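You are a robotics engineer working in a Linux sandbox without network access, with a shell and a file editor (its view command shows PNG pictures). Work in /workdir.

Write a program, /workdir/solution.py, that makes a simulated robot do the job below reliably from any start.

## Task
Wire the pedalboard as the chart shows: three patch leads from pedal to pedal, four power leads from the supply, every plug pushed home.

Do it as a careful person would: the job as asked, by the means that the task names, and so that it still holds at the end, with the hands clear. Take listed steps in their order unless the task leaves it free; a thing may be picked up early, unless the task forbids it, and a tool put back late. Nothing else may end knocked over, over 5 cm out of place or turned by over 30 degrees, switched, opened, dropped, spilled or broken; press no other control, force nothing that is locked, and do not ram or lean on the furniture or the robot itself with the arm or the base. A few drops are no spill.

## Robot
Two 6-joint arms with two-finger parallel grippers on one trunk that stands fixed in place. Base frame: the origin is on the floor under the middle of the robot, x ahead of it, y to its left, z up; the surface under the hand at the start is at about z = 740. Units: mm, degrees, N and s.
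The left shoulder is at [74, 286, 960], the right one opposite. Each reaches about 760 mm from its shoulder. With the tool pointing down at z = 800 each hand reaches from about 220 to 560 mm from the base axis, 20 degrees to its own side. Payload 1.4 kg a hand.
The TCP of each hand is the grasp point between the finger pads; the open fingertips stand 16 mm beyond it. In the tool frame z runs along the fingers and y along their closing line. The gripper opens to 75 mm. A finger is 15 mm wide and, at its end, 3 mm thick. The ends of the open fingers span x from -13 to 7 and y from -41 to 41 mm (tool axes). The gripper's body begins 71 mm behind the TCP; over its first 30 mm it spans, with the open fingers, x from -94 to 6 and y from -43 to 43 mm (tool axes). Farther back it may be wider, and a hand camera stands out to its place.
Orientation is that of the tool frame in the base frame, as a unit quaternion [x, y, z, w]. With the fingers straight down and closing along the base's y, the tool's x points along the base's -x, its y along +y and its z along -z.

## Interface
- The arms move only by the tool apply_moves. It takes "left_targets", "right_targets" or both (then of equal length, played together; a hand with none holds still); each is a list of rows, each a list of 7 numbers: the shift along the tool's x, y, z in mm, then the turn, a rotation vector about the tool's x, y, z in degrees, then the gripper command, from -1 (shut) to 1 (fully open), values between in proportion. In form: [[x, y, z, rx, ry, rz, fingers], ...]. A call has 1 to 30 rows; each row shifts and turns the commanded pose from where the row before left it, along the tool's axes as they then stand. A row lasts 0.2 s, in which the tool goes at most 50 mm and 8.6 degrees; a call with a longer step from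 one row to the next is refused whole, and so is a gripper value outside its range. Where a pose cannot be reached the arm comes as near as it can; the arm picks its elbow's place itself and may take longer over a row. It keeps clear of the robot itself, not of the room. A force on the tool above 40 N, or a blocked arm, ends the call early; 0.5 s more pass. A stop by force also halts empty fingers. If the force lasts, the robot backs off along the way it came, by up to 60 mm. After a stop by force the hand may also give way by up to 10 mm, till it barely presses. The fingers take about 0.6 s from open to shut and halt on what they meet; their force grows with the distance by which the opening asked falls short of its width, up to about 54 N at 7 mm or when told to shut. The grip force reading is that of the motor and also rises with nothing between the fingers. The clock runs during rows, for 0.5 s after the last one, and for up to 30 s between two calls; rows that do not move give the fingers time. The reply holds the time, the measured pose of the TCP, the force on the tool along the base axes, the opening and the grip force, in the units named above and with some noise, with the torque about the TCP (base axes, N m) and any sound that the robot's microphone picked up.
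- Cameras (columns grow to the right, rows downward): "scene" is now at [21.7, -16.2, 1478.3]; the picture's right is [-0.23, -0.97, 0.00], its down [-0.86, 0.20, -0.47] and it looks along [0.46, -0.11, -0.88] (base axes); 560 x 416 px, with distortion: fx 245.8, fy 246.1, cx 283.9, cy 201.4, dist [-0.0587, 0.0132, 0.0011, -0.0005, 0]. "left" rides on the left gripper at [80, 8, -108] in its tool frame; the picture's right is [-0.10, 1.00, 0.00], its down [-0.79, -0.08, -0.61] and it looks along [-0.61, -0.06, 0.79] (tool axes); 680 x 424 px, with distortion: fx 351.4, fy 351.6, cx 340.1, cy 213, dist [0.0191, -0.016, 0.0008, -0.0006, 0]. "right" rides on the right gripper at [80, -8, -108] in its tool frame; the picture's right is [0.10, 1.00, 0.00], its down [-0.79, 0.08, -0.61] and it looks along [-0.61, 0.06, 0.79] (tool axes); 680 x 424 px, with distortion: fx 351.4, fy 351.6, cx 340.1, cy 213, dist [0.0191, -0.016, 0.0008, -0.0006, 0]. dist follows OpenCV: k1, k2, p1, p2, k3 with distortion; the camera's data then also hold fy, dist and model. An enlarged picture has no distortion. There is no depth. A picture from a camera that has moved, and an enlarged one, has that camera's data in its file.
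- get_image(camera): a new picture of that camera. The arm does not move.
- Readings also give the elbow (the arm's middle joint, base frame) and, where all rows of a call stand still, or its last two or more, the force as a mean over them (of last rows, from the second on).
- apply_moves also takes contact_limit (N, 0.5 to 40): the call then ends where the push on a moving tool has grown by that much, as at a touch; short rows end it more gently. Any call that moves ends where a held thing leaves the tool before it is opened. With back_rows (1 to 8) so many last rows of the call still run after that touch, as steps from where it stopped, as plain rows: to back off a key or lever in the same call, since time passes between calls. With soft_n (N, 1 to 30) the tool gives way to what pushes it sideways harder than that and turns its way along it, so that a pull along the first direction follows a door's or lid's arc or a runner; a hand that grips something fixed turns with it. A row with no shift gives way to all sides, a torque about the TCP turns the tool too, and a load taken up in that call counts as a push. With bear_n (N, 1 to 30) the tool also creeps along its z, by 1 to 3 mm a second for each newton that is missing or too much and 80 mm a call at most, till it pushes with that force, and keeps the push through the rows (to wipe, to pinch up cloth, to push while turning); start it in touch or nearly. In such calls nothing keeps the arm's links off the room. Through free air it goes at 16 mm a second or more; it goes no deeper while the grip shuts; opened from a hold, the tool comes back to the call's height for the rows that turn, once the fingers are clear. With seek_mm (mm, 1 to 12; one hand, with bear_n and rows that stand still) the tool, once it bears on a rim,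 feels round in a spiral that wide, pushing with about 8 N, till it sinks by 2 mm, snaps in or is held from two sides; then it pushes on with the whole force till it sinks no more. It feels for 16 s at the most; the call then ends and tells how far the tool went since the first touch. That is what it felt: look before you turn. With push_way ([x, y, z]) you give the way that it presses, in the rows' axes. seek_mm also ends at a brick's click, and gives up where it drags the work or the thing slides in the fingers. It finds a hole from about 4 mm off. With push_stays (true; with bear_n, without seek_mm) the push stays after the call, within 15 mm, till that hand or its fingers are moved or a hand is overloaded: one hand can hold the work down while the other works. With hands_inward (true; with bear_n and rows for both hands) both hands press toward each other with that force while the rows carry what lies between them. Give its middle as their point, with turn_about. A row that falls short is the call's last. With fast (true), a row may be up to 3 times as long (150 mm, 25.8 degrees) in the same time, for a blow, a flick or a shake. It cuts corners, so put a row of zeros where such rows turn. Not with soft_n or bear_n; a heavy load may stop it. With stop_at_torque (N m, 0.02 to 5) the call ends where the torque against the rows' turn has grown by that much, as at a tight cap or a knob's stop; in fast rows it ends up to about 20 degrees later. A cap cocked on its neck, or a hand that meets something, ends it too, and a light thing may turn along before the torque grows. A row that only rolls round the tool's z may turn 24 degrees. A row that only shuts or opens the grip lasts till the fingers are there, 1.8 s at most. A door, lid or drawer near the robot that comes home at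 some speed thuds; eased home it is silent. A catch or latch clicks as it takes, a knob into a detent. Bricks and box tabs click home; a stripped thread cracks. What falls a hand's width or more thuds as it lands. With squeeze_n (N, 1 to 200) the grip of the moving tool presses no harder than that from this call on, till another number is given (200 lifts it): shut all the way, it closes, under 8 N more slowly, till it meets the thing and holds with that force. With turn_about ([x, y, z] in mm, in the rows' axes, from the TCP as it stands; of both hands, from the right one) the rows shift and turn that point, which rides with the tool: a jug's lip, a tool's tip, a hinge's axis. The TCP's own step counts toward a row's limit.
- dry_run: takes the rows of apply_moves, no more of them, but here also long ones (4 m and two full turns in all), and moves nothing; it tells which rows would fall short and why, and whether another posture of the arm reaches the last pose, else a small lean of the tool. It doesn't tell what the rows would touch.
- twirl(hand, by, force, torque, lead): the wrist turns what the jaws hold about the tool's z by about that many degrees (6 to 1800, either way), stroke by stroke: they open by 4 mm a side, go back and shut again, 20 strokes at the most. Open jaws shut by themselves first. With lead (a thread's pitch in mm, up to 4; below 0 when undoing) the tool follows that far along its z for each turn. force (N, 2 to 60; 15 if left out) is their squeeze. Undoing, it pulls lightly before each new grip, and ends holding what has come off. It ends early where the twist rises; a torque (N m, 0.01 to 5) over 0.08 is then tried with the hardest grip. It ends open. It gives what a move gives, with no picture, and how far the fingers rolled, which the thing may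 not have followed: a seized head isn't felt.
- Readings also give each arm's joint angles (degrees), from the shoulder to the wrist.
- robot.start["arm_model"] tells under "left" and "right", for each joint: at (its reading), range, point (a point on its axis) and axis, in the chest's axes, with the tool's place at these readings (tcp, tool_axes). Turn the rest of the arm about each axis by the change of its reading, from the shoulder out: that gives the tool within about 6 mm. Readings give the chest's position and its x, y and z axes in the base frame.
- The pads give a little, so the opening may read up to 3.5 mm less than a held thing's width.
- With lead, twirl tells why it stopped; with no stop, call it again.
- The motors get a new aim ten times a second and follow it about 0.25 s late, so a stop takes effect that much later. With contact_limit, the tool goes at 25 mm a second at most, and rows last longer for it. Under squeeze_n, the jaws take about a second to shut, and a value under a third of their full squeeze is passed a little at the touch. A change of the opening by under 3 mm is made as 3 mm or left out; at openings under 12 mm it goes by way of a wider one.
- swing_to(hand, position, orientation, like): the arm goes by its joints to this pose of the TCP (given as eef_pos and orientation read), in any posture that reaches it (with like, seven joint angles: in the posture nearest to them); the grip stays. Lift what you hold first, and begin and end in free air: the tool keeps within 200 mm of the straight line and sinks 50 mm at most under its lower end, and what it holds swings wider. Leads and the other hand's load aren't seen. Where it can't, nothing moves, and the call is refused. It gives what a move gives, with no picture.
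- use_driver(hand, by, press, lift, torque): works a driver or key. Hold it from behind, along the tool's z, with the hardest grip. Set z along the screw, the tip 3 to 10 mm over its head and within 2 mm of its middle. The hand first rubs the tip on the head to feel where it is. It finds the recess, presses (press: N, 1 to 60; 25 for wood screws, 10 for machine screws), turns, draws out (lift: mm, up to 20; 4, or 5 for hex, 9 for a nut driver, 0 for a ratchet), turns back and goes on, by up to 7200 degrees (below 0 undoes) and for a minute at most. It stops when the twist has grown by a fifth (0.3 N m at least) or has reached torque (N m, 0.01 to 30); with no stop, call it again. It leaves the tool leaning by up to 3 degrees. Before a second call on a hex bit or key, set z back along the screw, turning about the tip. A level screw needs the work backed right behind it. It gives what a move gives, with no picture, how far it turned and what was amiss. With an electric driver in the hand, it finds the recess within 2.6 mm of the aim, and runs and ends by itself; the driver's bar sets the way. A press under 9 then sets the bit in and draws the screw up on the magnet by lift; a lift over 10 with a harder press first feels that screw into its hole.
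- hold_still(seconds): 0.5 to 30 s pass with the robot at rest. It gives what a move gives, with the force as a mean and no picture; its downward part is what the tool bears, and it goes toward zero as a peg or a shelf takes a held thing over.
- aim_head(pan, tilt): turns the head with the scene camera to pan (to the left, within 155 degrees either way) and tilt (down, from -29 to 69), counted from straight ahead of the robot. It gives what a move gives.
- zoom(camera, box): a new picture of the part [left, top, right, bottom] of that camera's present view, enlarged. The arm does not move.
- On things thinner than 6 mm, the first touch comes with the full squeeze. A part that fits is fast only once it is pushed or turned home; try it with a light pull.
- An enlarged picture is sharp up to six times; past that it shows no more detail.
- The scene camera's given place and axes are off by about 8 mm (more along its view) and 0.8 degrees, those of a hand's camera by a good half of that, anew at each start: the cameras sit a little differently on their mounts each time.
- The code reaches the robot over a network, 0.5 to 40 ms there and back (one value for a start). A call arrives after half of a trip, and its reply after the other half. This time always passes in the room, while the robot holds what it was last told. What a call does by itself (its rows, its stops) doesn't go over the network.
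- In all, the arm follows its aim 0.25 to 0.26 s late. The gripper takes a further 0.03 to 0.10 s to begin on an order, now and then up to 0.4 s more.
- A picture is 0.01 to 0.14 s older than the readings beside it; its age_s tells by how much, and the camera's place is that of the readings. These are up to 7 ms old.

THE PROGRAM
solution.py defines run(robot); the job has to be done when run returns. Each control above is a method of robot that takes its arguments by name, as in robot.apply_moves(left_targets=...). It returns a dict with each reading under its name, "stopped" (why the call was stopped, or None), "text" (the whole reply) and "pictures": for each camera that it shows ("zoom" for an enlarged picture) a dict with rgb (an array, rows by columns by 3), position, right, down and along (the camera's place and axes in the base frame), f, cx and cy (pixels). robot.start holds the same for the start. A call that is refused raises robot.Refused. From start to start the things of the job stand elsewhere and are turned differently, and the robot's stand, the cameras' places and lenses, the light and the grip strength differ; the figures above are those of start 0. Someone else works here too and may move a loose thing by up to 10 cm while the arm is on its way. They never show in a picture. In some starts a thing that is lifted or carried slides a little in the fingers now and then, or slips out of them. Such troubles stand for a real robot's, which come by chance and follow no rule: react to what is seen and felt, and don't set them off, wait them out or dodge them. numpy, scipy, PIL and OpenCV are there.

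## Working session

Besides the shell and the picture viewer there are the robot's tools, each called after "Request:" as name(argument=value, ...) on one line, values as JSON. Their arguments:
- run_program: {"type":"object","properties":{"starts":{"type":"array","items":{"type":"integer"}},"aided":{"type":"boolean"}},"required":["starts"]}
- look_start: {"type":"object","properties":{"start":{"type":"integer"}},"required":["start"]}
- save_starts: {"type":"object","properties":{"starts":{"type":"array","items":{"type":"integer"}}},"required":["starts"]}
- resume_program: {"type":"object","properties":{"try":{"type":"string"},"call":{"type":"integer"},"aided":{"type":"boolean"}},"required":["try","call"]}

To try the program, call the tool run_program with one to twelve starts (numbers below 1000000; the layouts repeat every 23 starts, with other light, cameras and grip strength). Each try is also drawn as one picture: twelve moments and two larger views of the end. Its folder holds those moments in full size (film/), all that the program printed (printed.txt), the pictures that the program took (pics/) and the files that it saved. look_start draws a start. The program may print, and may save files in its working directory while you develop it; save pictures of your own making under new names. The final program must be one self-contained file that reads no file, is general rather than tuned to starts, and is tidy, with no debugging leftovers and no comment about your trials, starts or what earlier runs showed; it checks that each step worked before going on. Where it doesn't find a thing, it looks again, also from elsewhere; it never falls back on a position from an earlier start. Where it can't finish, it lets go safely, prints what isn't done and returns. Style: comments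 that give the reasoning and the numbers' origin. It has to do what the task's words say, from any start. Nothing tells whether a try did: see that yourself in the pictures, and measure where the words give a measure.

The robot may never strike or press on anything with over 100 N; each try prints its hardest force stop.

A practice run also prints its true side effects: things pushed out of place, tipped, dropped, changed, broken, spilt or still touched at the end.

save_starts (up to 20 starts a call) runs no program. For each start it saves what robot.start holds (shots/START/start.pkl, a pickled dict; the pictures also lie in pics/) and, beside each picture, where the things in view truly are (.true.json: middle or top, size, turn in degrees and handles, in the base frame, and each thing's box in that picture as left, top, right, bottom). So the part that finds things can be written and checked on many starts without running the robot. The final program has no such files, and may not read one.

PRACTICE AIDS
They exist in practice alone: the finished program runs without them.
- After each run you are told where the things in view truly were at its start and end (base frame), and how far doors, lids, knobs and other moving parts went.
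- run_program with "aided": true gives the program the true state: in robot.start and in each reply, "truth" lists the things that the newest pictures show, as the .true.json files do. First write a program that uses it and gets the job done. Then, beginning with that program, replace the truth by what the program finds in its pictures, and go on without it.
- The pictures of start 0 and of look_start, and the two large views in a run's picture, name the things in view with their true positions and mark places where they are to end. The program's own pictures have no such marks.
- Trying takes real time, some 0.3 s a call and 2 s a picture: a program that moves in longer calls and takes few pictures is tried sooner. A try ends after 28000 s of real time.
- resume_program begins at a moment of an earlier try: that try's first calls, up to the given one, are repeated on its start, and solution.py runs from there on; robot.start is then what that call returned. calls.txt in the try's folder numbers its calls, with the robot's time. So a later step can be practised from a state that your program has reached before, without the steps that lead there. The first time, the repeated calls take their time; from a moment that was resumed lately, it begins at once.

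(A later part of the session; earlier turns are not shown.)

```bash
cd /workdir/dev && wc -l p1.py p2.py p3.py p4.py && cat p1.py
```

```text
  514 p1.py
  323 p2.py
  316 p3.py
  454 p4.py
 1607 total
"""Wires the pedalboard: first the three patch leads, then the four power leads.

The lettering on the pedals ties the three cameras and both arms to the board. The scene camera
finds the leads; a hand camera then measures one plug, on the table and again between the fingers,
and the hand pushes it into its socket until it snaps. After each plug the table is looked over
anew, so a plug that has slipped, rolled or been moved is simply taken from where it now lies.

Lengths are mm, angles degrees, forces N. Unless said otherwise places are in the board's frame:
origin in the middle of the row of sockets, x into the sockets, y to the left, z up. A heading is
the way a pin or a hand points, seen from above; 0 is into the sockets.
"""
from collections import namedtuple
import copy

import cv2
import numpy as np
from PIL import Image, ImageDraw, ImageFont
from scipy.spatial.transform import Rotation
import dbg  #DBG

# ---------------------------------------------------------------------------------------------
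# The job and its things. Sizes are measured on the parts in enlarged pictures.

PEDALS = {'DRIVE': 243., 'PHASE': 137., 'DELAY': -137., 'REVERB': -243.}   # y of their middles
JACKS = {'IN': 31., '9V': 0., 'OUT': -31.}                                  # y from a pedal's middle
SOCKETS = {f'{pedal} {jack}': y + dy for pedal, y in PEDALS.items() for jack, dy in JACKS.items()}
SOCKETS.update({f'supply {n}': 75. - 30 * n for n in (1, 2, 3, 4)})
TOP = 23.05          # the tops of the pedals and of the supply
TABLE = -41.
SOCKET_HEIGHT = 781.  # base frame: the surface at 740, less TABLE

# The chart behind the board, each line with the colour of the lead that is cut to its length.
Line = namedtuple('Line', 'colour left right')
CHART = [Line('orange', 'DRIVE OUT', 'PHASE IN'), Line('blue', 'PHASE OUT', 'DELAY IN'),
         Line('orange', 'DELAY OUT', 'REVERB IN'),
         Line('black', 'DRIVE 9V', 'supply 1'), Line('white', 'PHASE 9V', 'supply 2'),
         Line('white', 'supply 3', 'DELAY 9V'), Line('black', 'supply 4', 'REVERB 9V')]

# A plug is a pin, an eight-sided body and a strain relief. The pads take it `grip` behind the
# body's front: far enough back for the fingers to stay 3 mm off the pedal when it is home.
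Kind = namedtuple('Kind', 'width body relief pin grip')
PATCH = Kind(13., 28., 8., 30., 16.5)
POWER = Kind(10.3, 21.5, 9., 9.5, 14.3)
KIND = {'orange': PATCH, 'blue': PATCH, 'white': POWER, 'black': POWER}
TAKES = {socket: KIND[line.colour] for line in CHART for socket in line[1:]}
CABLE = {'orange': 150., 'blue': 312., 'white': 189., 'black': 281.}      # from relief to relief

Plug = namedtuple('Plug', 'middle heading score')     # middle of the body; score 1.2 if all is seen
Lead = namedtuple('Lead', 'colour plugs socket course')   # loose plugs; the socket that holds the rest


class Miss(Exception):
    """A step didn't work. The job goes on from a fresh look at the table."""


# ---------------------------------------------------------------------------------------------
# Geometry. All of it takes stacks of values as well as single ones.

RAD = np.pi / 180
EX, EY, EZ = np.eye(3)


def norm(v):
    return np.linalg.norm(v, axis=-1)


def wrap(angle):
    return (angle + 180) % 360 - 180


def ramp(x, low, high):
    return np.clip((x - low) / (high - low), 0, 1)


def towards(heading):
    return np.stack([np.cos(heading * RAD), np.sin(heading * RAD), np.zeros(np.shape(heading))], -1)


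def bearing(v):
    return np.arctan2(v[..., 1], v[..., 0]) / RAD


def rotm(v):
    """Rotation vector (radians) to matrix."""
    v = np.array(v, float)
    return Rotation.from_rotvec(v.reshape(-1, 3)).as_matrix().reshape(v.shape[:-1] + (3, 3))


def rotv(R):
    return Rotation.from_matrix(np.array(R).reshape(-1, 3, 3)).as_rotvec().reshape(R.shape[:-1])


def about(axis, angle):
    return rotm(np.multiply.outer(angle, axis) * RAD)


def back(R):
    return np.swapaxes(R, -1, -2)


def apply(R, v):
    return (R @ np.asarray(v)[..., None])[..., 0]


def posture(heading, tilt=30., roll=0.):
    """Tool axes. Tilted by 30 degrees the fingers' slanting front edge stands nearly upright, clear
    of the pedals, and the hand camera sees plug and socket together."""
    return about(EZ, heading) @ about(EX, roll) @ about(EY, -tilt) @ np.diag([-1., 1, -1])


def heading_of(R):
    return bearing(np.cross(R[..., 1], EZ))


def corners(xs, ys, zs):
    return np.array([(x, y, z) for x in xs for y in ys for z in zs], float)


# ---------------------------------------------------------------------------------------------
# Pictures, and where a camera stands as told by the board's lettering.

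def pick(image, px):
    """The image's values at any array of (column, row)."""
    flat = np.float32(px).reshape(-1, 2)
    block = np.zeros((len(flat) // 1000 + 1, 1000, 2), np.float32)   # remap wants a plane of places
    block.reshape(-1, 2)[:len(flat)] = flat
    out = cv2.remap(image, block, None, cv2.INTER_LINEAR, borderMode=cv2.BORDER_REPLICATE)
    return out.reshape(-1, *image.shape[2:])[:len(flat)].reshape(px.shape[:-1] + image.shape[2:])


class View:
    """A picture with its lens, and the camera's place p and axes R in the frame of the moment."""

    def __init__(self, reply):
        picture, = reply['pictures'].values()
        self.rgb = picture['rgb']
        self.size = np.array(self.rgb.shape[1::-1])
        self.f = np.array([picture['f'], picture.get('fy', picture['f'])])
        self.centre = np.array([picture['cx'], picture['cy']])
        self.dist = np.array(picture.get('dist', np.zeros(5)), float)
        self.p = np.array(picture['position'], float)
        self.R = rotm(rotv(np.array([picture['right'], picture['down'], picture['along']]).T))

    def at(self, p, R):
        view = copy.copy(self)
        view.p, view.R = p, R
        return view

    def project(self, X):
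        X = (X - self.p) @ self.R
        x, y = (np.clip(X[..., i] / np.maximum(X[..., 2], 1e-3), -1.7, 1.7) for i in (0, 1))
        if self.dist.any():
            k1, k2, p1, p2, k3 = self.dist
            r = x * x + y * y
            x, y = x * k + 2 * p1 * x * y + p2 * (r + 2 * x * x), y * k + p1 * (r + 2 * y * y) + 2 * p2 * x * y
        return np.stack([x, y], -1) * self.f + self.centre

    def shows(self, X, border=0):
        px = self.project(X)
        return ((px > border) & (px < self.size - 1 - border)).all(-1)

    def colours(self, X):
        return pick(self.rgb, self.project(X))

    def drop(self, X, z):
        """X, moved along the line of sight to the height z."""
        return self.p + (X - self.p) * ((z - self.p[2]) / (X[..., 2] - self.p[2]))[..., None]

    def box(self, X):
        px = self.project(X)
        low = np.clip(px.min(0), 0, self.size - 20)
        return [*map(float, low), *map(float, np.clip(px.max(0), low + 20, self.size))]


FINE = 3    # pixels per mm of the marks' patterns
Mark = namedtuple('Mark', 'middle right down pattern channel small')


def lettering(text, width, height):
    sheet = Image.new('L', (900, 160))
    pen = ImageDraw.Draw(sheet)
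    pen.text((20, 20), text, 255, ImageFont.load_default(100), stroke_width=2)
    if text == '1':     # the supply's 1 has a foot, that of the built-in font has none
        left, _, right, bottom = sheet.getbbox()
        pen.rectangle((left, bottom - 11, right + 16, bottom - 1), 255)
    size = round(width * FINE), round(height * FINE)
    ink = cv2.resize(np.float32(sheet.crop(sheet.getbbox())), size, interpolation=cv2.INTER_AREA)
    return cv2.GaussianBlur(np.pad(ink, 2 * FINE), (0, 0), 1.)


def socket_ring(radius, face):
    r = np.hypot(*np.mgrid[-7 * FINE:7 * FINE + 1, -7 * FINE:7 * FINE + 1]) / FINE
    return cv2.GaussianBlur(np.float32(np.where(r < radius, 0, np.where(r < radius + .7, 150, face))), (0, 0), 1.)


def board_marks():
    """All that is printed on the board, and its sockets, each with the colour channel that shows
    it best against its paint: red, yellow (with black letters), green, violet and black."""
    marks = []

    def add(middle, right, down, pattern, channel, small=False):
        marks.append(Mark(np.array(middle, float), right, down, pattern, np.float32(channel), small))

    for name, dy, height, ink, paint in (('DRIVE', -.2, 15.8, EY, EX), ('PHASE', -.3, 14, -EX, EX),
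                                         ('DELAY', .6, 14.8, EX, EY), ('REVERB', -.1, 11.7, EY, EZ)):
        add((75.6, PEDALS[name] + dy, TOP), EY, EX, lettering(name, 67.5, height), ink)
        for jack, w, h, on_top, radius in (('IN', 12.6, 10, 1.06, 3.6), ('9V', 16.2, 10, 1.06, 3.15),
                                           ('OUT', 23.3, 8.2, 1, 3.6)):
            y = SOCKETS[f'{name} {jack}']
            add((0, y, 14.75), -EY, -EZ, lettering(jack, w, h), ink)
            add((9.1, y, TOP), -EY, -EX, lettering(jack, w * on_top, h * on_top), ink)
            add((-.4, y, 0), -EY, -EZ, socket_ring(radius, 200), paint, True)
    grey = .3, .4, .3
    for n in '1234':
        y = SOCKETS[f'supply {n}']
        add((0, y, 14.75), -EY, -EZ, lettering(n, 7.7 if n == '4' else 6.9, 10), grey)
        add((10.6, y + .2, TOP), -EY, -EX, lettering(n, 11 if n == '4' else 9.8, 14.2), grey)
        add((-.4, y, 0), -EY, -EZ, socket_ring(3.15, 15), grey, True)
    add((39.6, -.6, TOP), -EY, -EX, lettering('9 V SUPPLY', 88, 11.2), grey)
    return marks


MARKS = board_marks()


def find_marks(view, reach):
    """The marks that show within `reach` mm of where the view expects them: their places on the
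    board, and the points in their planes where they seem to be."""
    def vertex(before, at, after):
        return .5 * (before - after) / min(before - 2 * at + after, -1e-9)

    found = []
    for mark in MARKS:
        sight = (mark.middle - view.p) / norm(mark.middle - view.p)
        facing = sight @ np.cross(mark.right, mark.down) > .2
        # The rings are alike and 30 mm apart, so a wide search would mix them up.
        if not facing or not view.shows(mark.middle, -reach) or (mark.small and reach > 15):
            continue
        m = int(reach * FINE)
        h, w = mark.pattern.shape
        i, j = np.mgrid[-m:h + m, -m:w + m]
        X = mark.middle + ((j - (w - 1) / 2)[..., None] * mark.right + (i - (h - 1) / 2)[..., None] * mark.down) / FINE
        match = cv2.matchTemplate(view.colours(X).astype(np.float32) @ mark.channel, mark.pattern, cv2.TM_CCOEFF_NORMED)
        i, j = np.unravel_index(match.argmax(), match.shape)
        if match[i, j] > .62 and 0 < i < 2 * m and 0 < j < 2 * m and view.shows(X[i:i + h:h - 1, j:j + w:w - 1]).all():
            shift = ((j - m + vertex(*match[i, j - 1:j + 2])) * mark.right
                     + (i - m + vertex(*match[i - 1:i + 2, j])) * mark.down)
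            found.append((mark.middle, mark.middle + shift / FINE))
    return np.array(found).reshape(-1, 2, 3).transpose(1, 0, 2)


def resect(view, spread, turn, reaches):
    """Moves the view to where the marks fit, from within about `spread` mm and `turn` degrees.
    Gives the new view, how many marks agree, and the information matrix of its shift and turn."""
    given, prior = view, np.diag(np.repeat([spread, turn * RAD], 3) ** -2.)
    for reach in reaches:
        X, seen = find_marks(view, reach)
        if len(X) < 3:
            return given, 0, None
        px = view.project(seen)
        for slack in np.r_[np.geomspace(2 * reach, 1, 10), 1, 1]:    # wrong matches lose weight by and by
            now = view.project(X)
            slopes = np.stack([(view.project(X - .01 * e) - now) / .01 for e in np.eye(3)]
                              + [(view.project(X - 1e-4 * np.cross(e, X - view.p)) - now) / 1e-4 for e in np.eye(3)], -1)
            # A mark is good to 0.2 pixels and to the 0.12 mm of its measured place.
            noise = np.hypot(.2, .12 * view.f[0] / ((X - view.p) @ view.R[:, 2]))[:, None]
            error, slopes = (px - now) / noise, slopes / noise[..., None]
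            weight = (1 + (norm(error) / (2.5 * slack)) ** 2) ** -2 / slack ** 2
            info = np.einsum('n,nia,nib->ab', weight, slopes, slopes)
            pull = prior @ np.r_[given.p - view.p, rotv(given.R @ view.R.T)]
            step = np.linalg.solve(info + prior, np.einsum('n,nia,ni->a', weight, slopes, error) + pull)
            view = view.at(view.p + step[:3], rotm(step[3:]) @ view.R)
    return view, (norm(error) < 3).sum(), info


def board_shift(views, reach):
    """How the board has slid on the table, seen by cameras whose places are known: (shift, turn),
    or None if too few marks agree."""
    X, seen = [], []
    for view in views:
        a, b = find_marks(view, reach)
        X.append(a[:, :2] @ [1, 1j])
        seen.append(view.drop(b, a[:, 2])[:, :2] @ [1, 1j])
    X, seen = np.concatenate(X), np.concatenate(seen)
    if len(X) < 6:
        return None
    error = np.abs(seen - X)
    for slack in np.geomspace(reach, .4, 8):
        weight = (1 + (error / slack) ** 2) ** -2
        a, b = weight @ X / weight.sum(), weight @ seen / weight.sum()
        turn = np.angle(weight @ ((seen - b) * np.conj(X - a)))
        shift = b - a * np.exp(1j * turn)
        error = np.abs(seen - shift - X * np.exp(1j * turn))
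    return (np.array([shift.real, shift.imag, 0]), turn / RAD) if (error < .8).sum() >= 6 else None


def find_board(view):
    """The board's origin and axes in the base frame, roughly, from the row of four painted tops;
    and the share of that paint which is seen."""
    x, y = np.mgrid[250:900:4, -600:600:4]
    tops = np.dstack([x, y, np.full(x.shape, SOCKET_HEIGHT + TOP)])
    hsv = cv2.cvtColor(view.colours(tops), cv2.COLOR_RGB2HSV_FULL).astype(float)
    paints = [cv2.blur(np.float32((np.abs(wrap(hsv[..., 0] * 360 / 256 - hue)) < within) & (hsv[..., 1] > vivid)), (22, 28))
              for hue, within, vivid in ((0, 14, 110), (46, 14, 110), (132, 35, 70), (262, 28, 70))]
    best = -1, None, None
    for turn in np.arange(-40., 41):
        c, s, _ = towards(turn) / 4
        share = sum(cv2.warpAffine(paint, np.array([[1, 0, -dy * c], [0, 1, dy * s]]), paint.shape[::-1])
                    for paint, dy in zip(paints, PEDALS.values())) / 4
        i = np.unravel_index(share.argmax(), share.shape)
        if share[i] > best[0]:
            best = share[i], tops[i], about(EZ, turn)
    share, middle, axes = best
    return middle - axes @ [52, 0, TOP], axes, share


# ---------------------------------------------------------------------------------------------
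# Finding plugs and cables.

class Plan:
    """A piece of the table as from straight above, a pixel a mm, at the height of a lying plug's
    axis; with a mask (0 to 1) for each colour of lead."""
    HEIGHT = TABLE + 5.5

    def __init__(self, views, low, high):
        self.low = np.round(low[:2])
        x, y = np.mgrid[self.low[0]:high[0], self.low[1]:high[1]]
        self.places = X = np.dstack([x, y, np.full(x.shape, self.HEIGHT)])
        self.rgb = views[0].colours(X)
        for view in views[1:]:
            self.rgb = np.where(view.shows(X, 2)[..., None], view.colours(X), self.rgb)
        # Colours are taken as log ratios to the ground around, which removes light, cast and
        # shade. On the grey table orange is 1.5 redder than blue, blue is -1.1, white is 0.45
        # lighter and black 1.1 darker; the ramps reach about halfway there.
        ground = np.log(cv2.medianBlur(self.rgb, 45) + np.float32(4))
        ratio = np.log(self.rgb + np.float32(4)) - ground
        tone, warmth, level = ratio.mean(2), ratio[..., 0] - ratio[..., 2], ground.mean(2)
        plain = ramp(np.abs(warmth), .6, .35)
        dark_ground = np.minimum(level - np.percentile(level, 65) + .35, 0)   # grey isn't white there
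        self.masks = {'orange': ramp(warmth, .5, 1), 'blue': ramp(-warmth, .35, .75),
                      'white': ramp(tone + dark_ground, .08, .3) * plain, 'black': ramp(-tone, .35, .8) * plain}
        hue = ground[..., 0] - ground[..., 2]
        self.off_table = cv2.blur(np.float32((dark_ground < -.1) | (np.abs(hue - np.median(hue)) > .25)), (41, 41))
        self.ridges = {colour: cv2.GaussianBlur(mask, (0, 0), .8) for colour, mask in self.masks.items()}

    def read(self, image, X):
        return pick(image, (X[..., :2] - self.low)[..., ::-1])

    def draw(self, image, X, value, width):
        cv2.polylines(image, [np.int32(X[:, :2] - self.low)[:, ::-1].copy()], False, value, width)

    def plugs(self, colour, headings=np.arange(0., 360, 10)):
        """Whatever may be a plug of this colour, the best first. A body is full of the colour and
        has none beside it or ahead; a cable goes on from its rear."""
        kind, mask = KIND[colour], self.masks[colour]
        l, w = kind.body / 2, kind.width / 2
        spots, weights = [], []
        for start, end, across, weight in ((1 - l, l - 1, np.linspace(1 - w, w - 1, 4), 1),
                                           (-l, l, (-w - 3.5, -w - 1.5, w + 1.5, w + 3.5), -.6),
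                                           (l + 1.5, l + 5, (.5 - w, 1.5 - w, w - 1.5, w - .5), -.4),
                                           (-l - 10, -l - 5, (-w - .5, w + .5), -.2),
                                           (-l - 12, -l - 1, (0,), .2)):
            spots.append(corners(np.linspace(start, end, int((end - start) / 3) + 2), across, (0,)))
            weights += [weight / len(spots[-1])] * len(spots[-1])
        spots = np.concatenate(spots)

        def fit(X, heading):
            return self.read(mask, X[..., None, :] + spots @ back(about(EZ, heading))) @ weights

        X = np.argwhere(cv2.blur(mask, (7, 7))[::2, ::2] > .72) * 2 + self.low
        X = np.c_[X, np.full(len(X), self.HEIGHT)]
        scores, guesses = fit(X[:, None], headings), []
        while scores.size and scores.max() > .55 and len(guesses) < 30:
            i, j = np.unravel_index(scores.argmax(), scores.shape)
            near = np.mgrid[-2:2.1:.5, -2:2.1:.5, -9:9.1:1.5].reshape(3, -1).T
            score = fit(X[i] + near * [1, 1, 0], headings[j] + near[:, 2])
            best = np.average(near, 0, np.exp((score - score.max()) / .015))
            plug = Plug(X[i] + best * [1, 1, 0], wrap(headings[j] + best[2]), score.max())
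            scores[np.ix_(norm(X - plug.middle) < kind.width, np.abs(wrap(headings - plug.heading)) < 120)] = 0
            # Front and rear look much alike; 30 mm of cable tell them apart.
            gaps = self.follow(colour, root(kind, plug), plug.heading + 180, 30)[-1].cost[0]
            guesses.append((plug.score - .03 * gaps, plug))
        plugs = []
        for worth, plug in sorted(guesses, key=lambda guess: -guess[0]):
            offsets = [np.abs((plug.middle - other.middle) @ about(EZ, other.heading)) for other in plugs]
            if worth > .5 and not any(along < kind.body and across < .7 * kind.width for along, across, _ in offsets):
                plugs.append(plug)
        return plugs

    Step = namedtuple('Step', 'place heading cost parent')

    def follow(self, colour, place, heading, length):
        """The 400 cheapest ways that a cable may take from here, in steps of 3 mm. Bends and steps
        off its colour cost, so it runs straight on under or across another cable."""
        turns = np.arange(-12., 13, 4)
        steps = [self.Step(np.array([place]), np.array([heading]), np.zeros(1), np.zeros(1, int))]
        for _ in range(int(length / 3)):
            last = steps[-1]
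            parent, turn = np.repeat(np.arange(len(last.cost)), len(turns)), np.tile(turns, len(last.cost))
            heading = last.heading[parent] + turn
            place = last.place[parent] + 3 * towards(heading)
            cost = last.cost[parent] + (turn / 20) ** 2 + ramp(self.read(self.ridges[colour], place), .85, .1)
            order = np.argsort(cost)
            alike = np.round(np.c_[place[:, :2] / 1.2, heading % 360 / 8]) @ [1e6, 1e2, 1]
            keep = order[np.sort(np.unique(alike[order], return_index=True)[1])][:400]
            steps.append(self.Step(place[keep], heading[keep], cost[keep], parent[keep]))
        return steps

    @staticmethod
    def join(steps, colour, plug):
        """What it costs to take this plug for the far end of the cable in `steps`, and its course.
        A true lead costs under 10, or some 30 where much of it is hidden."""
        end = root(KIND[colour], plug)
        costs = [step.cost + (norm(step.place - end) / 2.5) ** 2 + (wrap(step.heading - plug.heading) / 20) ** 2
                 + ((3 * n - CABLE[colour]) / 15) ** 2 for n, step in enumerate(steps)]
        n = int(np.argmin([cost.min() for cost in costs]))
        i, course = costs[n].argmin(), []
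        for step in steps[n::-1]:
            course.append(step.place[i])
            i = step.parent[i]
        return costs[n].min() + 30 * max(1.05 - plug.score, 0), np.array(course[::-1])


def root(kind, plug):
    """Where the cable leaves a plug."""
    return plug.middle - towards(plug.heading) * (kind.body / 2 + kind.relief - 2)


def body_edges(kind):
    """The 24 edges of a plug's body (x along the pin), and the normals of the two faces at each."""
    def around(angles):
        return np.roll(towards(angles), 1, -1)

    angles = np.arange(8) * 45.
    corner = around(angles + 22.5) * kind.width / 2 / np.cos(22.5 * RAD)
    following, half, cap, face = np.roll(corner, -1, 0), EX * kind.body / 2, np.tile(EX, (8, 1)), around(angles + 45)
    ends = np.stack([np.r_[corner + half, corner + half, corner - half],
                     np.r_[corner - half, following + half, following - half]], 1)
    return ends, np.stack([np.r_[around(angles), cap, -cap], np.r_[face, face, face]], 1)


def fit_plug(view, kind, middle, axes, spread, turn):
    """Fits the body's edges to an enlarged picture; its known size gives the distance. `spread` is
    how far it may be off (lengthwise in the picture, across, along the sight) and `turn` how far
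    turned (roll, pitch, yaw). Gives its middle and axes, and the edges' mean strength."""
    edges, normals = body_edges(kind)
    sight = (middle - view.p) / norm(middle - view.p)
    across = np.cross(sight, axes[:, 0]) / norm(np.cross(sight, axes[:, 0]))
    ways = np.array([np.cross(across, sight), across, sight])
    sigma = np.r_[spread, np.array(turn) * RAD]
    scale = view.f[0] / ((middle - view.p) @ view.R[:, 2])        # pixels per mm
    image = cv2.GaussianBlur(np.log(view.rgb + np.float32(25)), (0, 0), max(.04 * scale, .6))
    # This filter answers to a step and not to a slope, so soft shadows don't draw the fit.
    sharp = np.float32([.25, .25, 0, -.75, -.75, 0, .75, .75, 0, -.25, -.25])[:, None]
    n, cell = 90, .1 * scale                                      # each edge is sought 9 mm around
    grid = np.mgrid[-n:n + 1, -n:n + 1].transpose(1, 2, 0) * cell
    rng = np.random.default_rng(0)

    def pose(u):
        x = u * sigma
        return middle + x[:, :3] @ ways, axes @ rotm(x[:, 3:] * [0, 1, 1]) @ rotm(x[:, 3:] * EX)

    def strength(u, maps):
        p, R = pose(u)
        off = view.project(p[:, None] + pieces.mean(1) @ back(R)) - centres
        at = np.clip(np.einsum('sab,nsb->nsa', frames, off) / cell, -n, n) + n
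        at[..., 0] += np.arange(len(pieces)) * (2 * n + 1)
        return pick(maps, at[..., ::-1]) @ weights / weights.sum()

    best = np.zeros((1, 6))
    for width, reaches in ((1., (6, 4, 3, 2, 1, 0)), (.25, (3, 2, 1, 0))):
        (p,), (R,) = pose(best)
        seen = (np.einsum('ei,efi->ef', (view.p - p) @ R - edges[:, 0], normals) > 0).any(1)
        pieces = np.array([(a + (b - a) * i / parts, a + (b - a) * (i + 1) / parts) for a, b in edges[seen]
                           for parts in [3 if a[0] != b[0] else 1] for i in range(parts)])
        px = view.project(p + pieces @ R.T)
        centres, lengths = px.mean(1), norm(px[:, 1] - px[:, 0]) + 1e-6
        along = (px[:, 1] - px[:, 0]) / lengths[:, None]
        frames = np.stack([along[:, ::-1] * [1, -1], along], 1)
        weights = lengths * np.where(pieces[:, 0, 0] != pieces[:, 1, 0], .6, 1)
        # For each piece of edge, a map of how strongly an edge of its length and slant shows.
        maps = np.concatenate([np.log1p(norm(cv2.filter2D(cv2.blur(
            pick(image, centre + grid @ frame), (2 * int(.4 * length / cell) + 1, 1)), -1, sharp)) / .03)
            for centre, frame, length in zip(centres, frames, lengths)])
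        u = best + width * np.r_[np.zeros((1, 6)), rng.normal(size=(int(12000 * width), 6))]
        for reach in reaches:     # breed the best poses, on edges that are widened less and less
            widened = cv2.dilate(maps, np.ones((2 * reach + 1, 1)))
            widened = cv2.GaussianBlur(widened, (1, 0), 0, sigmaY=.5 + reach / 2) if reach else maps
            jitter = np.minimum(.03 * (1 + reach) / (sigma * [1, 1, .2, 5, 12, 12]), .5)
            for _ in range(3):
                top = u[np.argsort(.012 * (u ** 2).sum(1) - strength(u, widened))[:30 + 30 * reach]]
                a, b, c = top[rng.integers(len(top), size=(3, 500 + 300 * reach))]
                u = np.r_[top, a + rng.uniform(0, .6, (len(a), 1)) * (b - c) + jitter * rng.normal(size=a.shape)]
        best = top[:5].mean(0)[None]
    (p,), (R,) = pose(best)
    dbg.fit(view, kind, middle, axes, spread, turn, p, R, strength(best, maps)[0])  #DBG
    return p, R, strength(best, maps)[0]


def find_finger(views, outline):
    """The shift that lays a finger's outline (pixels, clockwise) on an edge from dark to light. The
    fingers are what stays dark in the pictures from all places."""
    px, out = [], []
    for a, b in zip(outline, outline[1:]):
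        px += [*np.linspace(a, b, 14)[1:-1]]
        out += [(b - a)[::-1] * [1, -1] / norm(b - a)] * 12
    light = np.minimum(np.max([view.rgb.mean(2) / np.median(view.rgb) for view in views], 0), 1.1).astype(np.float32)
    best = np.zeros(2)
    for reach, step, probe in ((36, 1.5, 2), (2, .1, 1)):
        shifts = best + np.mgrid[-reach:reach:step, -reach:reach:step].reshape(2, -1).T
        outside, inside = (pick(light, shifts[:, None] + px + side * np.array(out)) for side in (probe, -probe))
        best = shifts[np.tanh((outside - inside) * probe ** 2).mean(1).argmax()]
    return best
```

```bash
cd /workdir/dev && cat p2.py
```

```text
# ---------------------------------------------------------------------------------------------
# An arm: where it truly is, and how to bring it somewhere.

class Arm:
    JOINTS = [0, 1, 3, 4, 5, 6]       # of the seven readings; the third joint is fixed
    # The joints give way like springs; these figures come from the readings under known loads.
    STIFFNESS = np.array([80, 80, 80, 10, 10, 10]) * RAD    # N m per degree, from aim to reading
    FLEX = np.array([0, 0, 0, .3, .7, 0])                   # degrees per N m that no reading shows
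    FRICTION = np.array([.12, .25, .25, .3, .22, .15])      # degrees by which a joint stops short, at least
    PLAY = np.array([.12, .02, .01, .01, .04, .03])         # backlash, degrees either way
    # What differs from start to start, with its spread: the six joints' zeros, the camera's shift
    # and turn on its mount, the arm's shift and turn against the board, and the wrist's two flexes.
    SPREAD = np.r_[1, .8, .8, 2.5, 2.5, 3, [4.5] * 3, [.4] * 3, [12] * 3, .3, .4, 1.5, .15, .4]
    # The robot keeps these points of the hand (body, camera, fingers) ahead of or over the upper
    # front edge of the plate that its arms stand on. Both are fitted to what dry_run refuses.
    BULK = np.r_[corners((-78, 6), (-40, 40), (-55, -90, -120)), corners((74,), (3, 13), (-101, -124)),
                 corners((-37, 6), (-33, 33), (-30,)), corners((0,), (-16, 16), (16,))]
    PLATE = np.array([184, 0, 870])

    def __init__(self, robot, board, name):
        self.robot, self.board, self.name = robot, board, name
        self.side = 1 if name == 'left' else -1
        model, chest = robot.start['arm_model'][name], np.array(robot.start['chest position'])
        self.zero, self.limits, points, axes = (np.array(model[key])[self.JOINTS] for key in ('at', 'range', 'point', 'axis'))
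        self.points, self.axes = points + chest, axes / norm(axes)[:, None]
        self.tcp, self.tool = model['tcp'] + chest, rotm(rotv(np.array(model['tool_axes']).T))
        self.errors, self.doubt = np.zeros(20), np.diag(self.SPREAD ** 2)
        self.errors[18:] = .3, .9
        self.q, self.play = self.zero, np.zeros(6)
        self.read(robot.start)
        self.commanded, self.aim, self.width = self.reading, self.q, 75.
        self.other, self.snaps = None, 0

    def read(self, reply):
        self.reply = reply
        self.reading = (np.array(reply[self.name + '_eef_pos'], float),
                        Rotation.from_quat(reply[self.name + '_orientation']).as_matrix())
        q = np.array(reply[self.name + '_joint angles'])[self.JOINTS]
        p, _, points, axes = self.chain(q)      # the joints read to 0.1 degrees only; the TCP's reading is finer
        slopes = np.cross(axes, p - points) * RAD
        q = q + slopes @ np.linalg.solve(slopes.T @ slopes + 5 * np.eye(3), self.reading[0] - p)
        self.q, self.play = q, np.clip(self.play - (q - self.q), -self.PLAY, self.PLAY)
        self.opening = reply[self.name + '_gripper_width']

    def chain(self, q):
        """As the robot reckons it, in the base frame: TCP, tool axes, the joints' points and axes."""
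        turns = rotm(self.axes * ((q - self.zero) * RAD)[..., None])
        R, shift, points, axes = np.broadcast_to(np.eye(3), q.shape[:-1] + (3, 3)), 0, [], []
        for i in range(6):
            points.append(R @ self.points[i] + shift)
            axes.append(R @ self.axes[i])
            R = R @ turns[..., i, :, :]
            shift = points[-1] - R @ self.points[i]
        return R @ self.tcp + shift, R @ self.tool, np.stack(points, -2), np.stack(axes, -2)

    def load(self, q):
        """The torque (N m) of the hand's 1.3 kg on the fourth and fifth joints."""
        _, R, points, axes = self.chain(q)
        centre = (.35 * points[..., 4, :] + .95 * points[..., 5, :] + 30 * R[..., 2]) / 1.3
        return (np.cross(centre[..., None, :] - points[..., 3:5, :], -1.3 * 9.81e-3 * EZ) * axes[..., 3:5, :]).sum(-1)

    def model(self, q):
        """The same as `chain`, but as it truly is, and in the board's frame."""
        true = q + self.errors[:6]
        true[..., 3:5] += self.load(q) * self.errors[18:]
        p, R, points, axes = self.chain(true)
        turn = self.board.turn.T @ rotm(self.errors[15:18] * RAD) @ self.board.axes.T
        shift = (self.errors[12:15] - self.board.shift) @ self.board.turn - turn @ self.board.origin
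        return p @ turn.T + shift, turn @ R, points @ turn.T + shift, axes @ turn.T

    def pose(self, pushing=False):
        """Where the tool is."""
        flex = self.FLEX * self.STIFFNESS * (self.aim - self.q) if pushing else 0
        return self.model(self.q + self.play - flex)[:2]

    def solve(self, p, R, q=None):
        """Joint angles for tool poses, and their margins (-99: out of reach)."""
        p = np.broadcast_to(p, np.broadcast_shapes(np.shape(p), R.shape[:-1]))
        if q is None:
            azimuth = bearing(p - self.model(self.q)[2][0])
            q = np.stack(np.broadcast_arrays(-self.side * azimuth, 30, 100, 40, 90,
                                             self.side * wrap(heading_of(R) - azimuth)), -1)
        q = np.array(np.broadcast_to(q, p.shape[:-1] + (6,)), float)
        for _ in range(16):
            at, Q, points, axes = self.model(q)
            error = np.concatenate([p - at, 200 * rotv(R @ back(Q))], -1)    # a turn counts at 200 mm
            if norm(error).max() < .03:
                break
            slopes = np.concatenate([np.cross(axes, at[..., None, :] - points), 200 * axes], -1)
            step = np.linalg.solve(slopes @ back(slopes) + 25 * np.eye(6), slopes @ error[..., None])[..., 0] / RAD
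            q += step / np.maximum(np.abs(step).max(-1, keepdims=True) / 20, 1)
            q[..., 2] = np.maximum(q[..., 2], 5)      # the elbow stays bent the one way
        return q, np.where(norm(error) < .5, self.margin(q), -99)

    def margin(self, q):
        """Degrees left to the nearest joint's end; or, if fewer, half the mm left to the robot's plate."""
        p, R = self.chain(q)[:2]
        room = (p[..., None, :] + self.BULK * [1, self.side, 1] @ back(R) - self.PLATE)[..., ::2].max(-1).min(-1)
        return np.minimum(np.minimum(q - self.limits[:, 0], self.limits[:, 1] - q).min(-1), room / 2)

    # Seeing. Each picture of the board corrects the errors, as in a Kalman filter.

    def picture(self, box=None):
        """A picture whose camera pose is the one given with it, in the tool's frame."""
        view = View(self.robot.zoom(camera=self.name, box=box) if box else self.robot.get_image(camera=self.name))
        R = self.chain(self.q)[1]
        return view.at((view.p - self.reading[0]) @ R, R.T @ view.R)

    def in_tool(self, picture, errors=None):
        errors = self.errors if errors is None else errors
        turn = rotm(errors[9:12] * RAD)
        return picture.at(turn @ picture.p + errors[6:9], turn @ picture.R)

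    def in_room(self, picture):
        (p, R), view = self.pose(), self.in_tool(picture)
        return view.at(p + R @ view.p, R @ view.R)

    def zoom(self, X):
        """An enlarged picture round points of the tool's frame."""
        return self.picture(self.in_tool(self.wide).box(X))

    def slopes(self, view):
        """How each of the errors shifts and turns the camera."""
        def turning(axes, pivots):
            return np.hstack([np.cross(axes, view.p - pivots), axes]) * RAD

        def shifting(axes):
            return np.hstack([axes, 0 * axes])

        p, R, points, axes = self.model(self.q)
        joints, first = turning(axes, points), self.board.turn
        return np.vstack([joints, shifting(R.T), turning(R.T, p), shifting(first),
                          turning(first, (self.errors[12:15] - self.board.shift) @ first),
                          joints[3:5] * self.load(self.q)[:, None]]).T

    def learn(self, misfit, noise):
        """One update of the filter. `misfit` gives measured minus expected, and the latter's slopes."""
        before = self.errors
        for _ in range(4):
            error, slopes = misfit()
            gain = self.doubt @ slopes.T @ np.linalg.inv(slopes @ self.doubt @ slopes.T + noise)
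            self.errors = before + gain @ (error + slopes @ (self.errors - before))
        self.doubt = self.doubt - gain @ slopes @ self.doubt

    def look(self):
        """A whole picture, placed by the model; and placed by the board's marks (None if too few show)."""
        self.wide = self.picture()
        view = self.in_room(self.wide)
        noise = np.diag(np.repeat([.35, .1 * RAD], 3) ** 2)       # what the model leaves unexplained
        doubt = np.diag(self.slopes(view) @ self.doubt @ self.slopes(view).T + noise)
        spread, turn = np.sqrt(doubt[:3].sum()), np.sqrt(doubt[3:].sum()) / RAD
        seen, marks, info = resect(view, spread, turn, (32, 10, 3) if turn > 1 else (8, 3))
        if marks < (10 if turn > 1 else 5):
            dbg.log('  no marks', self.name, marks)  #DBG
            return view, None

        def misfit():
            now = self.in_room(self.wide)
            return np.r_[seen.p - now.p, rotv(seen.R @ now.R.T)], self.slopes(now)

        noise = noise + np.linalg.inv(info + np.diag([.01] * 3 + [100] * 3))
        error, slopes = misfit()
        e0 = error  #DBG
        chi = error @ np.linalg.solve(slopes @ self.doubt @ slopes.T + noise, error)  #DBG
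        if error @ np.linalg.solve(slopes @ self.doubt @ slopes.T + noise, error) < 100:    # else the board has moved
            self.learn(misfit, noise)
        dbg.log('  look', self.name, marks, e0[:3], e0[3:] / RAD, 'res', misfit()[0][:3], round(chi))  #DBG
        return self.in_room(self.wide), seen

    def learn_fingertips(self, pictures):
        """The board shows where the camera is, the wide open fingers how it sits on the hand."""
        right = np.array([(-27, 37.5, -10), (-7, 37.5, 16), (5, 37.5, 16), (5, 40.3, 16), (4.9, 44.1, -8)])
        fingers = np.array([right, right[::-1] * [1, -1, 1]])

        def middles(errors):
            return self.in_tool(self.wide, errors).project(fingers).mean(1).ravel()

        def misfit():
            shifts = [find_finger(pictures, outline) for outline in self.in_tool(self.wide).project(fingers)]
            moved = np.array([middles(self.errors + .01 * e) for e in np.eye(20)])
            return np.ravel(shifts), (moved - middles(self.errors)).T / .01

        before = self.errors, self.doubt
        e0 = misfit()[0]  #DBG
        self.learn(misfit, .5 ** 2 * np.eye(4))
        dbg.log('  tips', self.name, e0, misfit()[0], before[0][6:12], self.errors[6:12])  #DBG
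        if norm(misfit()[0]) < 1.5 and np.abs(self.errors[9:12]).max() < 1.5:
            return True
        self.errors, self.doubt = before      # no place of the camera explains both fingers
        return False

    # Moving. Moves are planned in joint angles, so the arm's aim is known at all times.

    def legs(self, qs):
        """The shifts and turns, in the tool's axes, from the commanded pose through these postures."""
        p, R = (np.concatenate([[now], then]) for now, then in zip(self.commanded, self.chain(np.array(qs))))
        return np.hstack([apply(back(R[:-1]), np.diff(p, axis=0)), rotv(back(R[:-1]) @ R[1:]) / RAD])

    def send(self, qs, others=None):
        """Takes the arm through these postures; and, in step with it, the other arm through those."""
        moves = {self: qs, self.other: others} if others else {self: qs}
        legs = {arm: arm.legs(moves[arm]) for arm in moves}
        counts = np.max([norm(each.reshape(-1, 2, 3)) / (49, 8.5) for each in legs.values()], (0, 2)).astype(int) + 1   # a row's limits
        rows = {arm: np.array([[*leg[:3] @ rotm(leg[3:] * RAD * i / n) / n, *leg[3:] / n, arm.width / 37.5 - 1]
                               for leg, n in zip(legs[arm], counts) for i in range(n)]) for arm in moves}
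        for i in range(0, counts.sum(), 30):
            reply = self.robot.apply_moves(**{arm.name + '_targets': rows[arm][i:i + 30].tolist() for arm in moves})
            dbg.reply(reply)  #DBG
            self.read(reply)
            self.other.read(reply)
            self.snaps += 'snap' in reply['text']
            if reply['stopped'] or 'out of reach' in reply['text']:
                self.regain()
                self.other.regain()
                raise Miss(reply['stopped'] or f'the {self.name} arm fell short')
        for arm in moves:
            arm.commanded, arm.aim = arm.chain(moves[arm][-1])[:2], moves[arm][-1]

    def regain(self):
        """Sets the commanded pose to where the hand is, after a move that ended elsewhere."""
        here, q = self.reading, self.q
        try:
            self.read(self.robot.swing_to(hand=self.name, position=self.reply[self.name + '_eef_pos'],
                                          orientation=self.reply[self.name + '_orientation'],
                                          like=self.reply[self.name + '_joint angles']))
        except self.robot.Refused as why:
            print(f'{self.name} arm: {why}')
        self.commanded, self.aim = here, q

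    def arc(self, q0, q1, step=40):
        """From one posture to another by the joints."""
        (p0, p1), _, _, _ = self.model(np.array([q0, q1]))
        n = int(max(1.15 * norm(p1 - p0) / step, np.abs(q1 - q0).max() / 6)) + 1
        return list(np.linspace(q0, q1, n + 1)[1:])

    def line(self, q0, p1, R1, step=25):
        """From a posture to a pose in a straight line; where that can't be, in an arch or by the joints."""
        q1, margin = self.solve(p1, R1)
        if margin < -1:
            raise Miss(f'out of the {self.name} arm\'s reach')
        p0, R0 = self.model(q0)[:2]
        turn = wrap(heading_of(R1) - heading_of(R0))
        turn += 360 * np.round((self.turn(q0, q1) - turn) / 360)
        rest = rotv(R0.T @ about(EZ, -turn) @ R1)
        n = int(max(norm(p1 - p0) / step, (abs(turn) + norm(rest) / RAD) / 6)) + 1
        t = np.arange(1, n + 1)[:, None] / n
        for arch in (0, 20, 45):
            qs, margins = self.solve(p0 + t * (p1 - p0) + arch * np.sin(np.pi * t) * EZ,
                                     about(EZ, turn * t[:, 0]) @ R0 @ rotm(rest * t), q0 + t * (q1 - q0))
            if margins.min() >= min(0, self.margin(q0), margin) - .1:
                return list(qs)
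        return self.arc(q0, q1, step)

    def turn(self, q0, q1):
        """About how far, and which way round, the hand turns between two postures."""
        return self.side * ((q1 - q0)[..., 5] - (q1 - q0)[..., 0])

    def route(self, *poses, swing=False):
        qs = self.arc(self.aim, self.solve(*poses[0])[0]) if swing else self.line(self.aim, *poses[0])
        for pose in poses[1:]:
            qs += self.line(qs[-1], *pose)
        return qs

    def lag(self):
        """How far the hand is held back from its aim. Friction and weight explain up to 10 mm."""
        return norm(self.commanded[0] - self.reading[0])

    def go(self, *poses, swing=False):
        """Through these poses in free air; with `swing`, by the joints to the first."""
        qs = self.route(*poses, swing=swing)
        self.send(qs + qs[-1:])
        if self.lag() > 35:
            dbg.log('  short', self.aim - self.q)  #DBG
            self.regain()
            raise Miss(f'the {self.name} arm did not get where it was sent')

    def carry(self, *poses):
        """Like `go`, with a lead in the hand. Should its cable catch, the soft arm would pull with
        about 10 N more for each 50 mm, so it goes in such stretches, and back if it is held."""
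        qs = [self.aim] + self.route(*poses)
        legs = self.legs(qs)
        ends = [*np.flatnonzero(np.diff(np.cumsum(norm(legs[:, :3]) + norm(legs[:, 3:])) // 60)) + 1, len(qs) - 1]
        for start, end in zip([0] + ends, ends):
            self.send(qs[start + 1:end + 1] or qs[-1:])
            dbg.lags.append(round(self.lag()))  #DBG
            if self.lag() > 22:
                dbg.log('  caught', self.pose()[0], self.commanded[0] - self.reading[0], self.reply[self.name + '_force'])  #DBG
                self.send(qs[end::-1])
                raise Miss('its cable has caught on something')
        dbg.log('  lags', dbg.lags); dbg.lags.clear()  #DBG

    def nudge(self, p, R):
        """A short move that makes up for friction and backlash. A joint that goes on the same way
        will lag as it does now; one that turns back will lag on the other side."""
        short = self.solve(p, R, self.q)[0] - self.q - self.play
        way, lag = np.tanh(short / .1), self.aim - self.q
        slack = np.maximum(self.FRICTION - np.sign(short) * lag, 0) + self.PLAY + np.sign(short) * self.play
        aim = self.aim + short + way * slack
        self.send(self.arc(self.aim, aim, 10) + [aim])

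    def settle(self, p, R, within, tries):
        """Brings the tool exactly to a pose close by. Gives what is left of the way."""
        for _ in range(tries):
            at, Q = self.pose()
            dbg.log('     settle', p - at, rotv(R @ Q.T) / RAD)  #DBG
            if norm(p - at) < within and norm(rotv(R @ Q.T)) < RAD:
                break
            self.nudge(p, R)
        return p - self.pose()[0]

    def pressing(self, p, R, point, force):
        """The aim with which the tool stands in this pose and presses on `point` with this force.
        The wrist is so soft that a plain push of 12 N would tip the hand by 20 degrees; so each
        joint is aimed beyond its place by just what its share of the force needs."""
        q = self.solve(p, R, self.q)[0]
        points, axes = self.model(q)[2:]
        return q + np.cross(axes, point - points) @ force / 1000 * (1 / self.STIFFNESS + self.FLEX)

    def grip(self, width):
        self.width = width
        self.send([self.aim] * 3)
```

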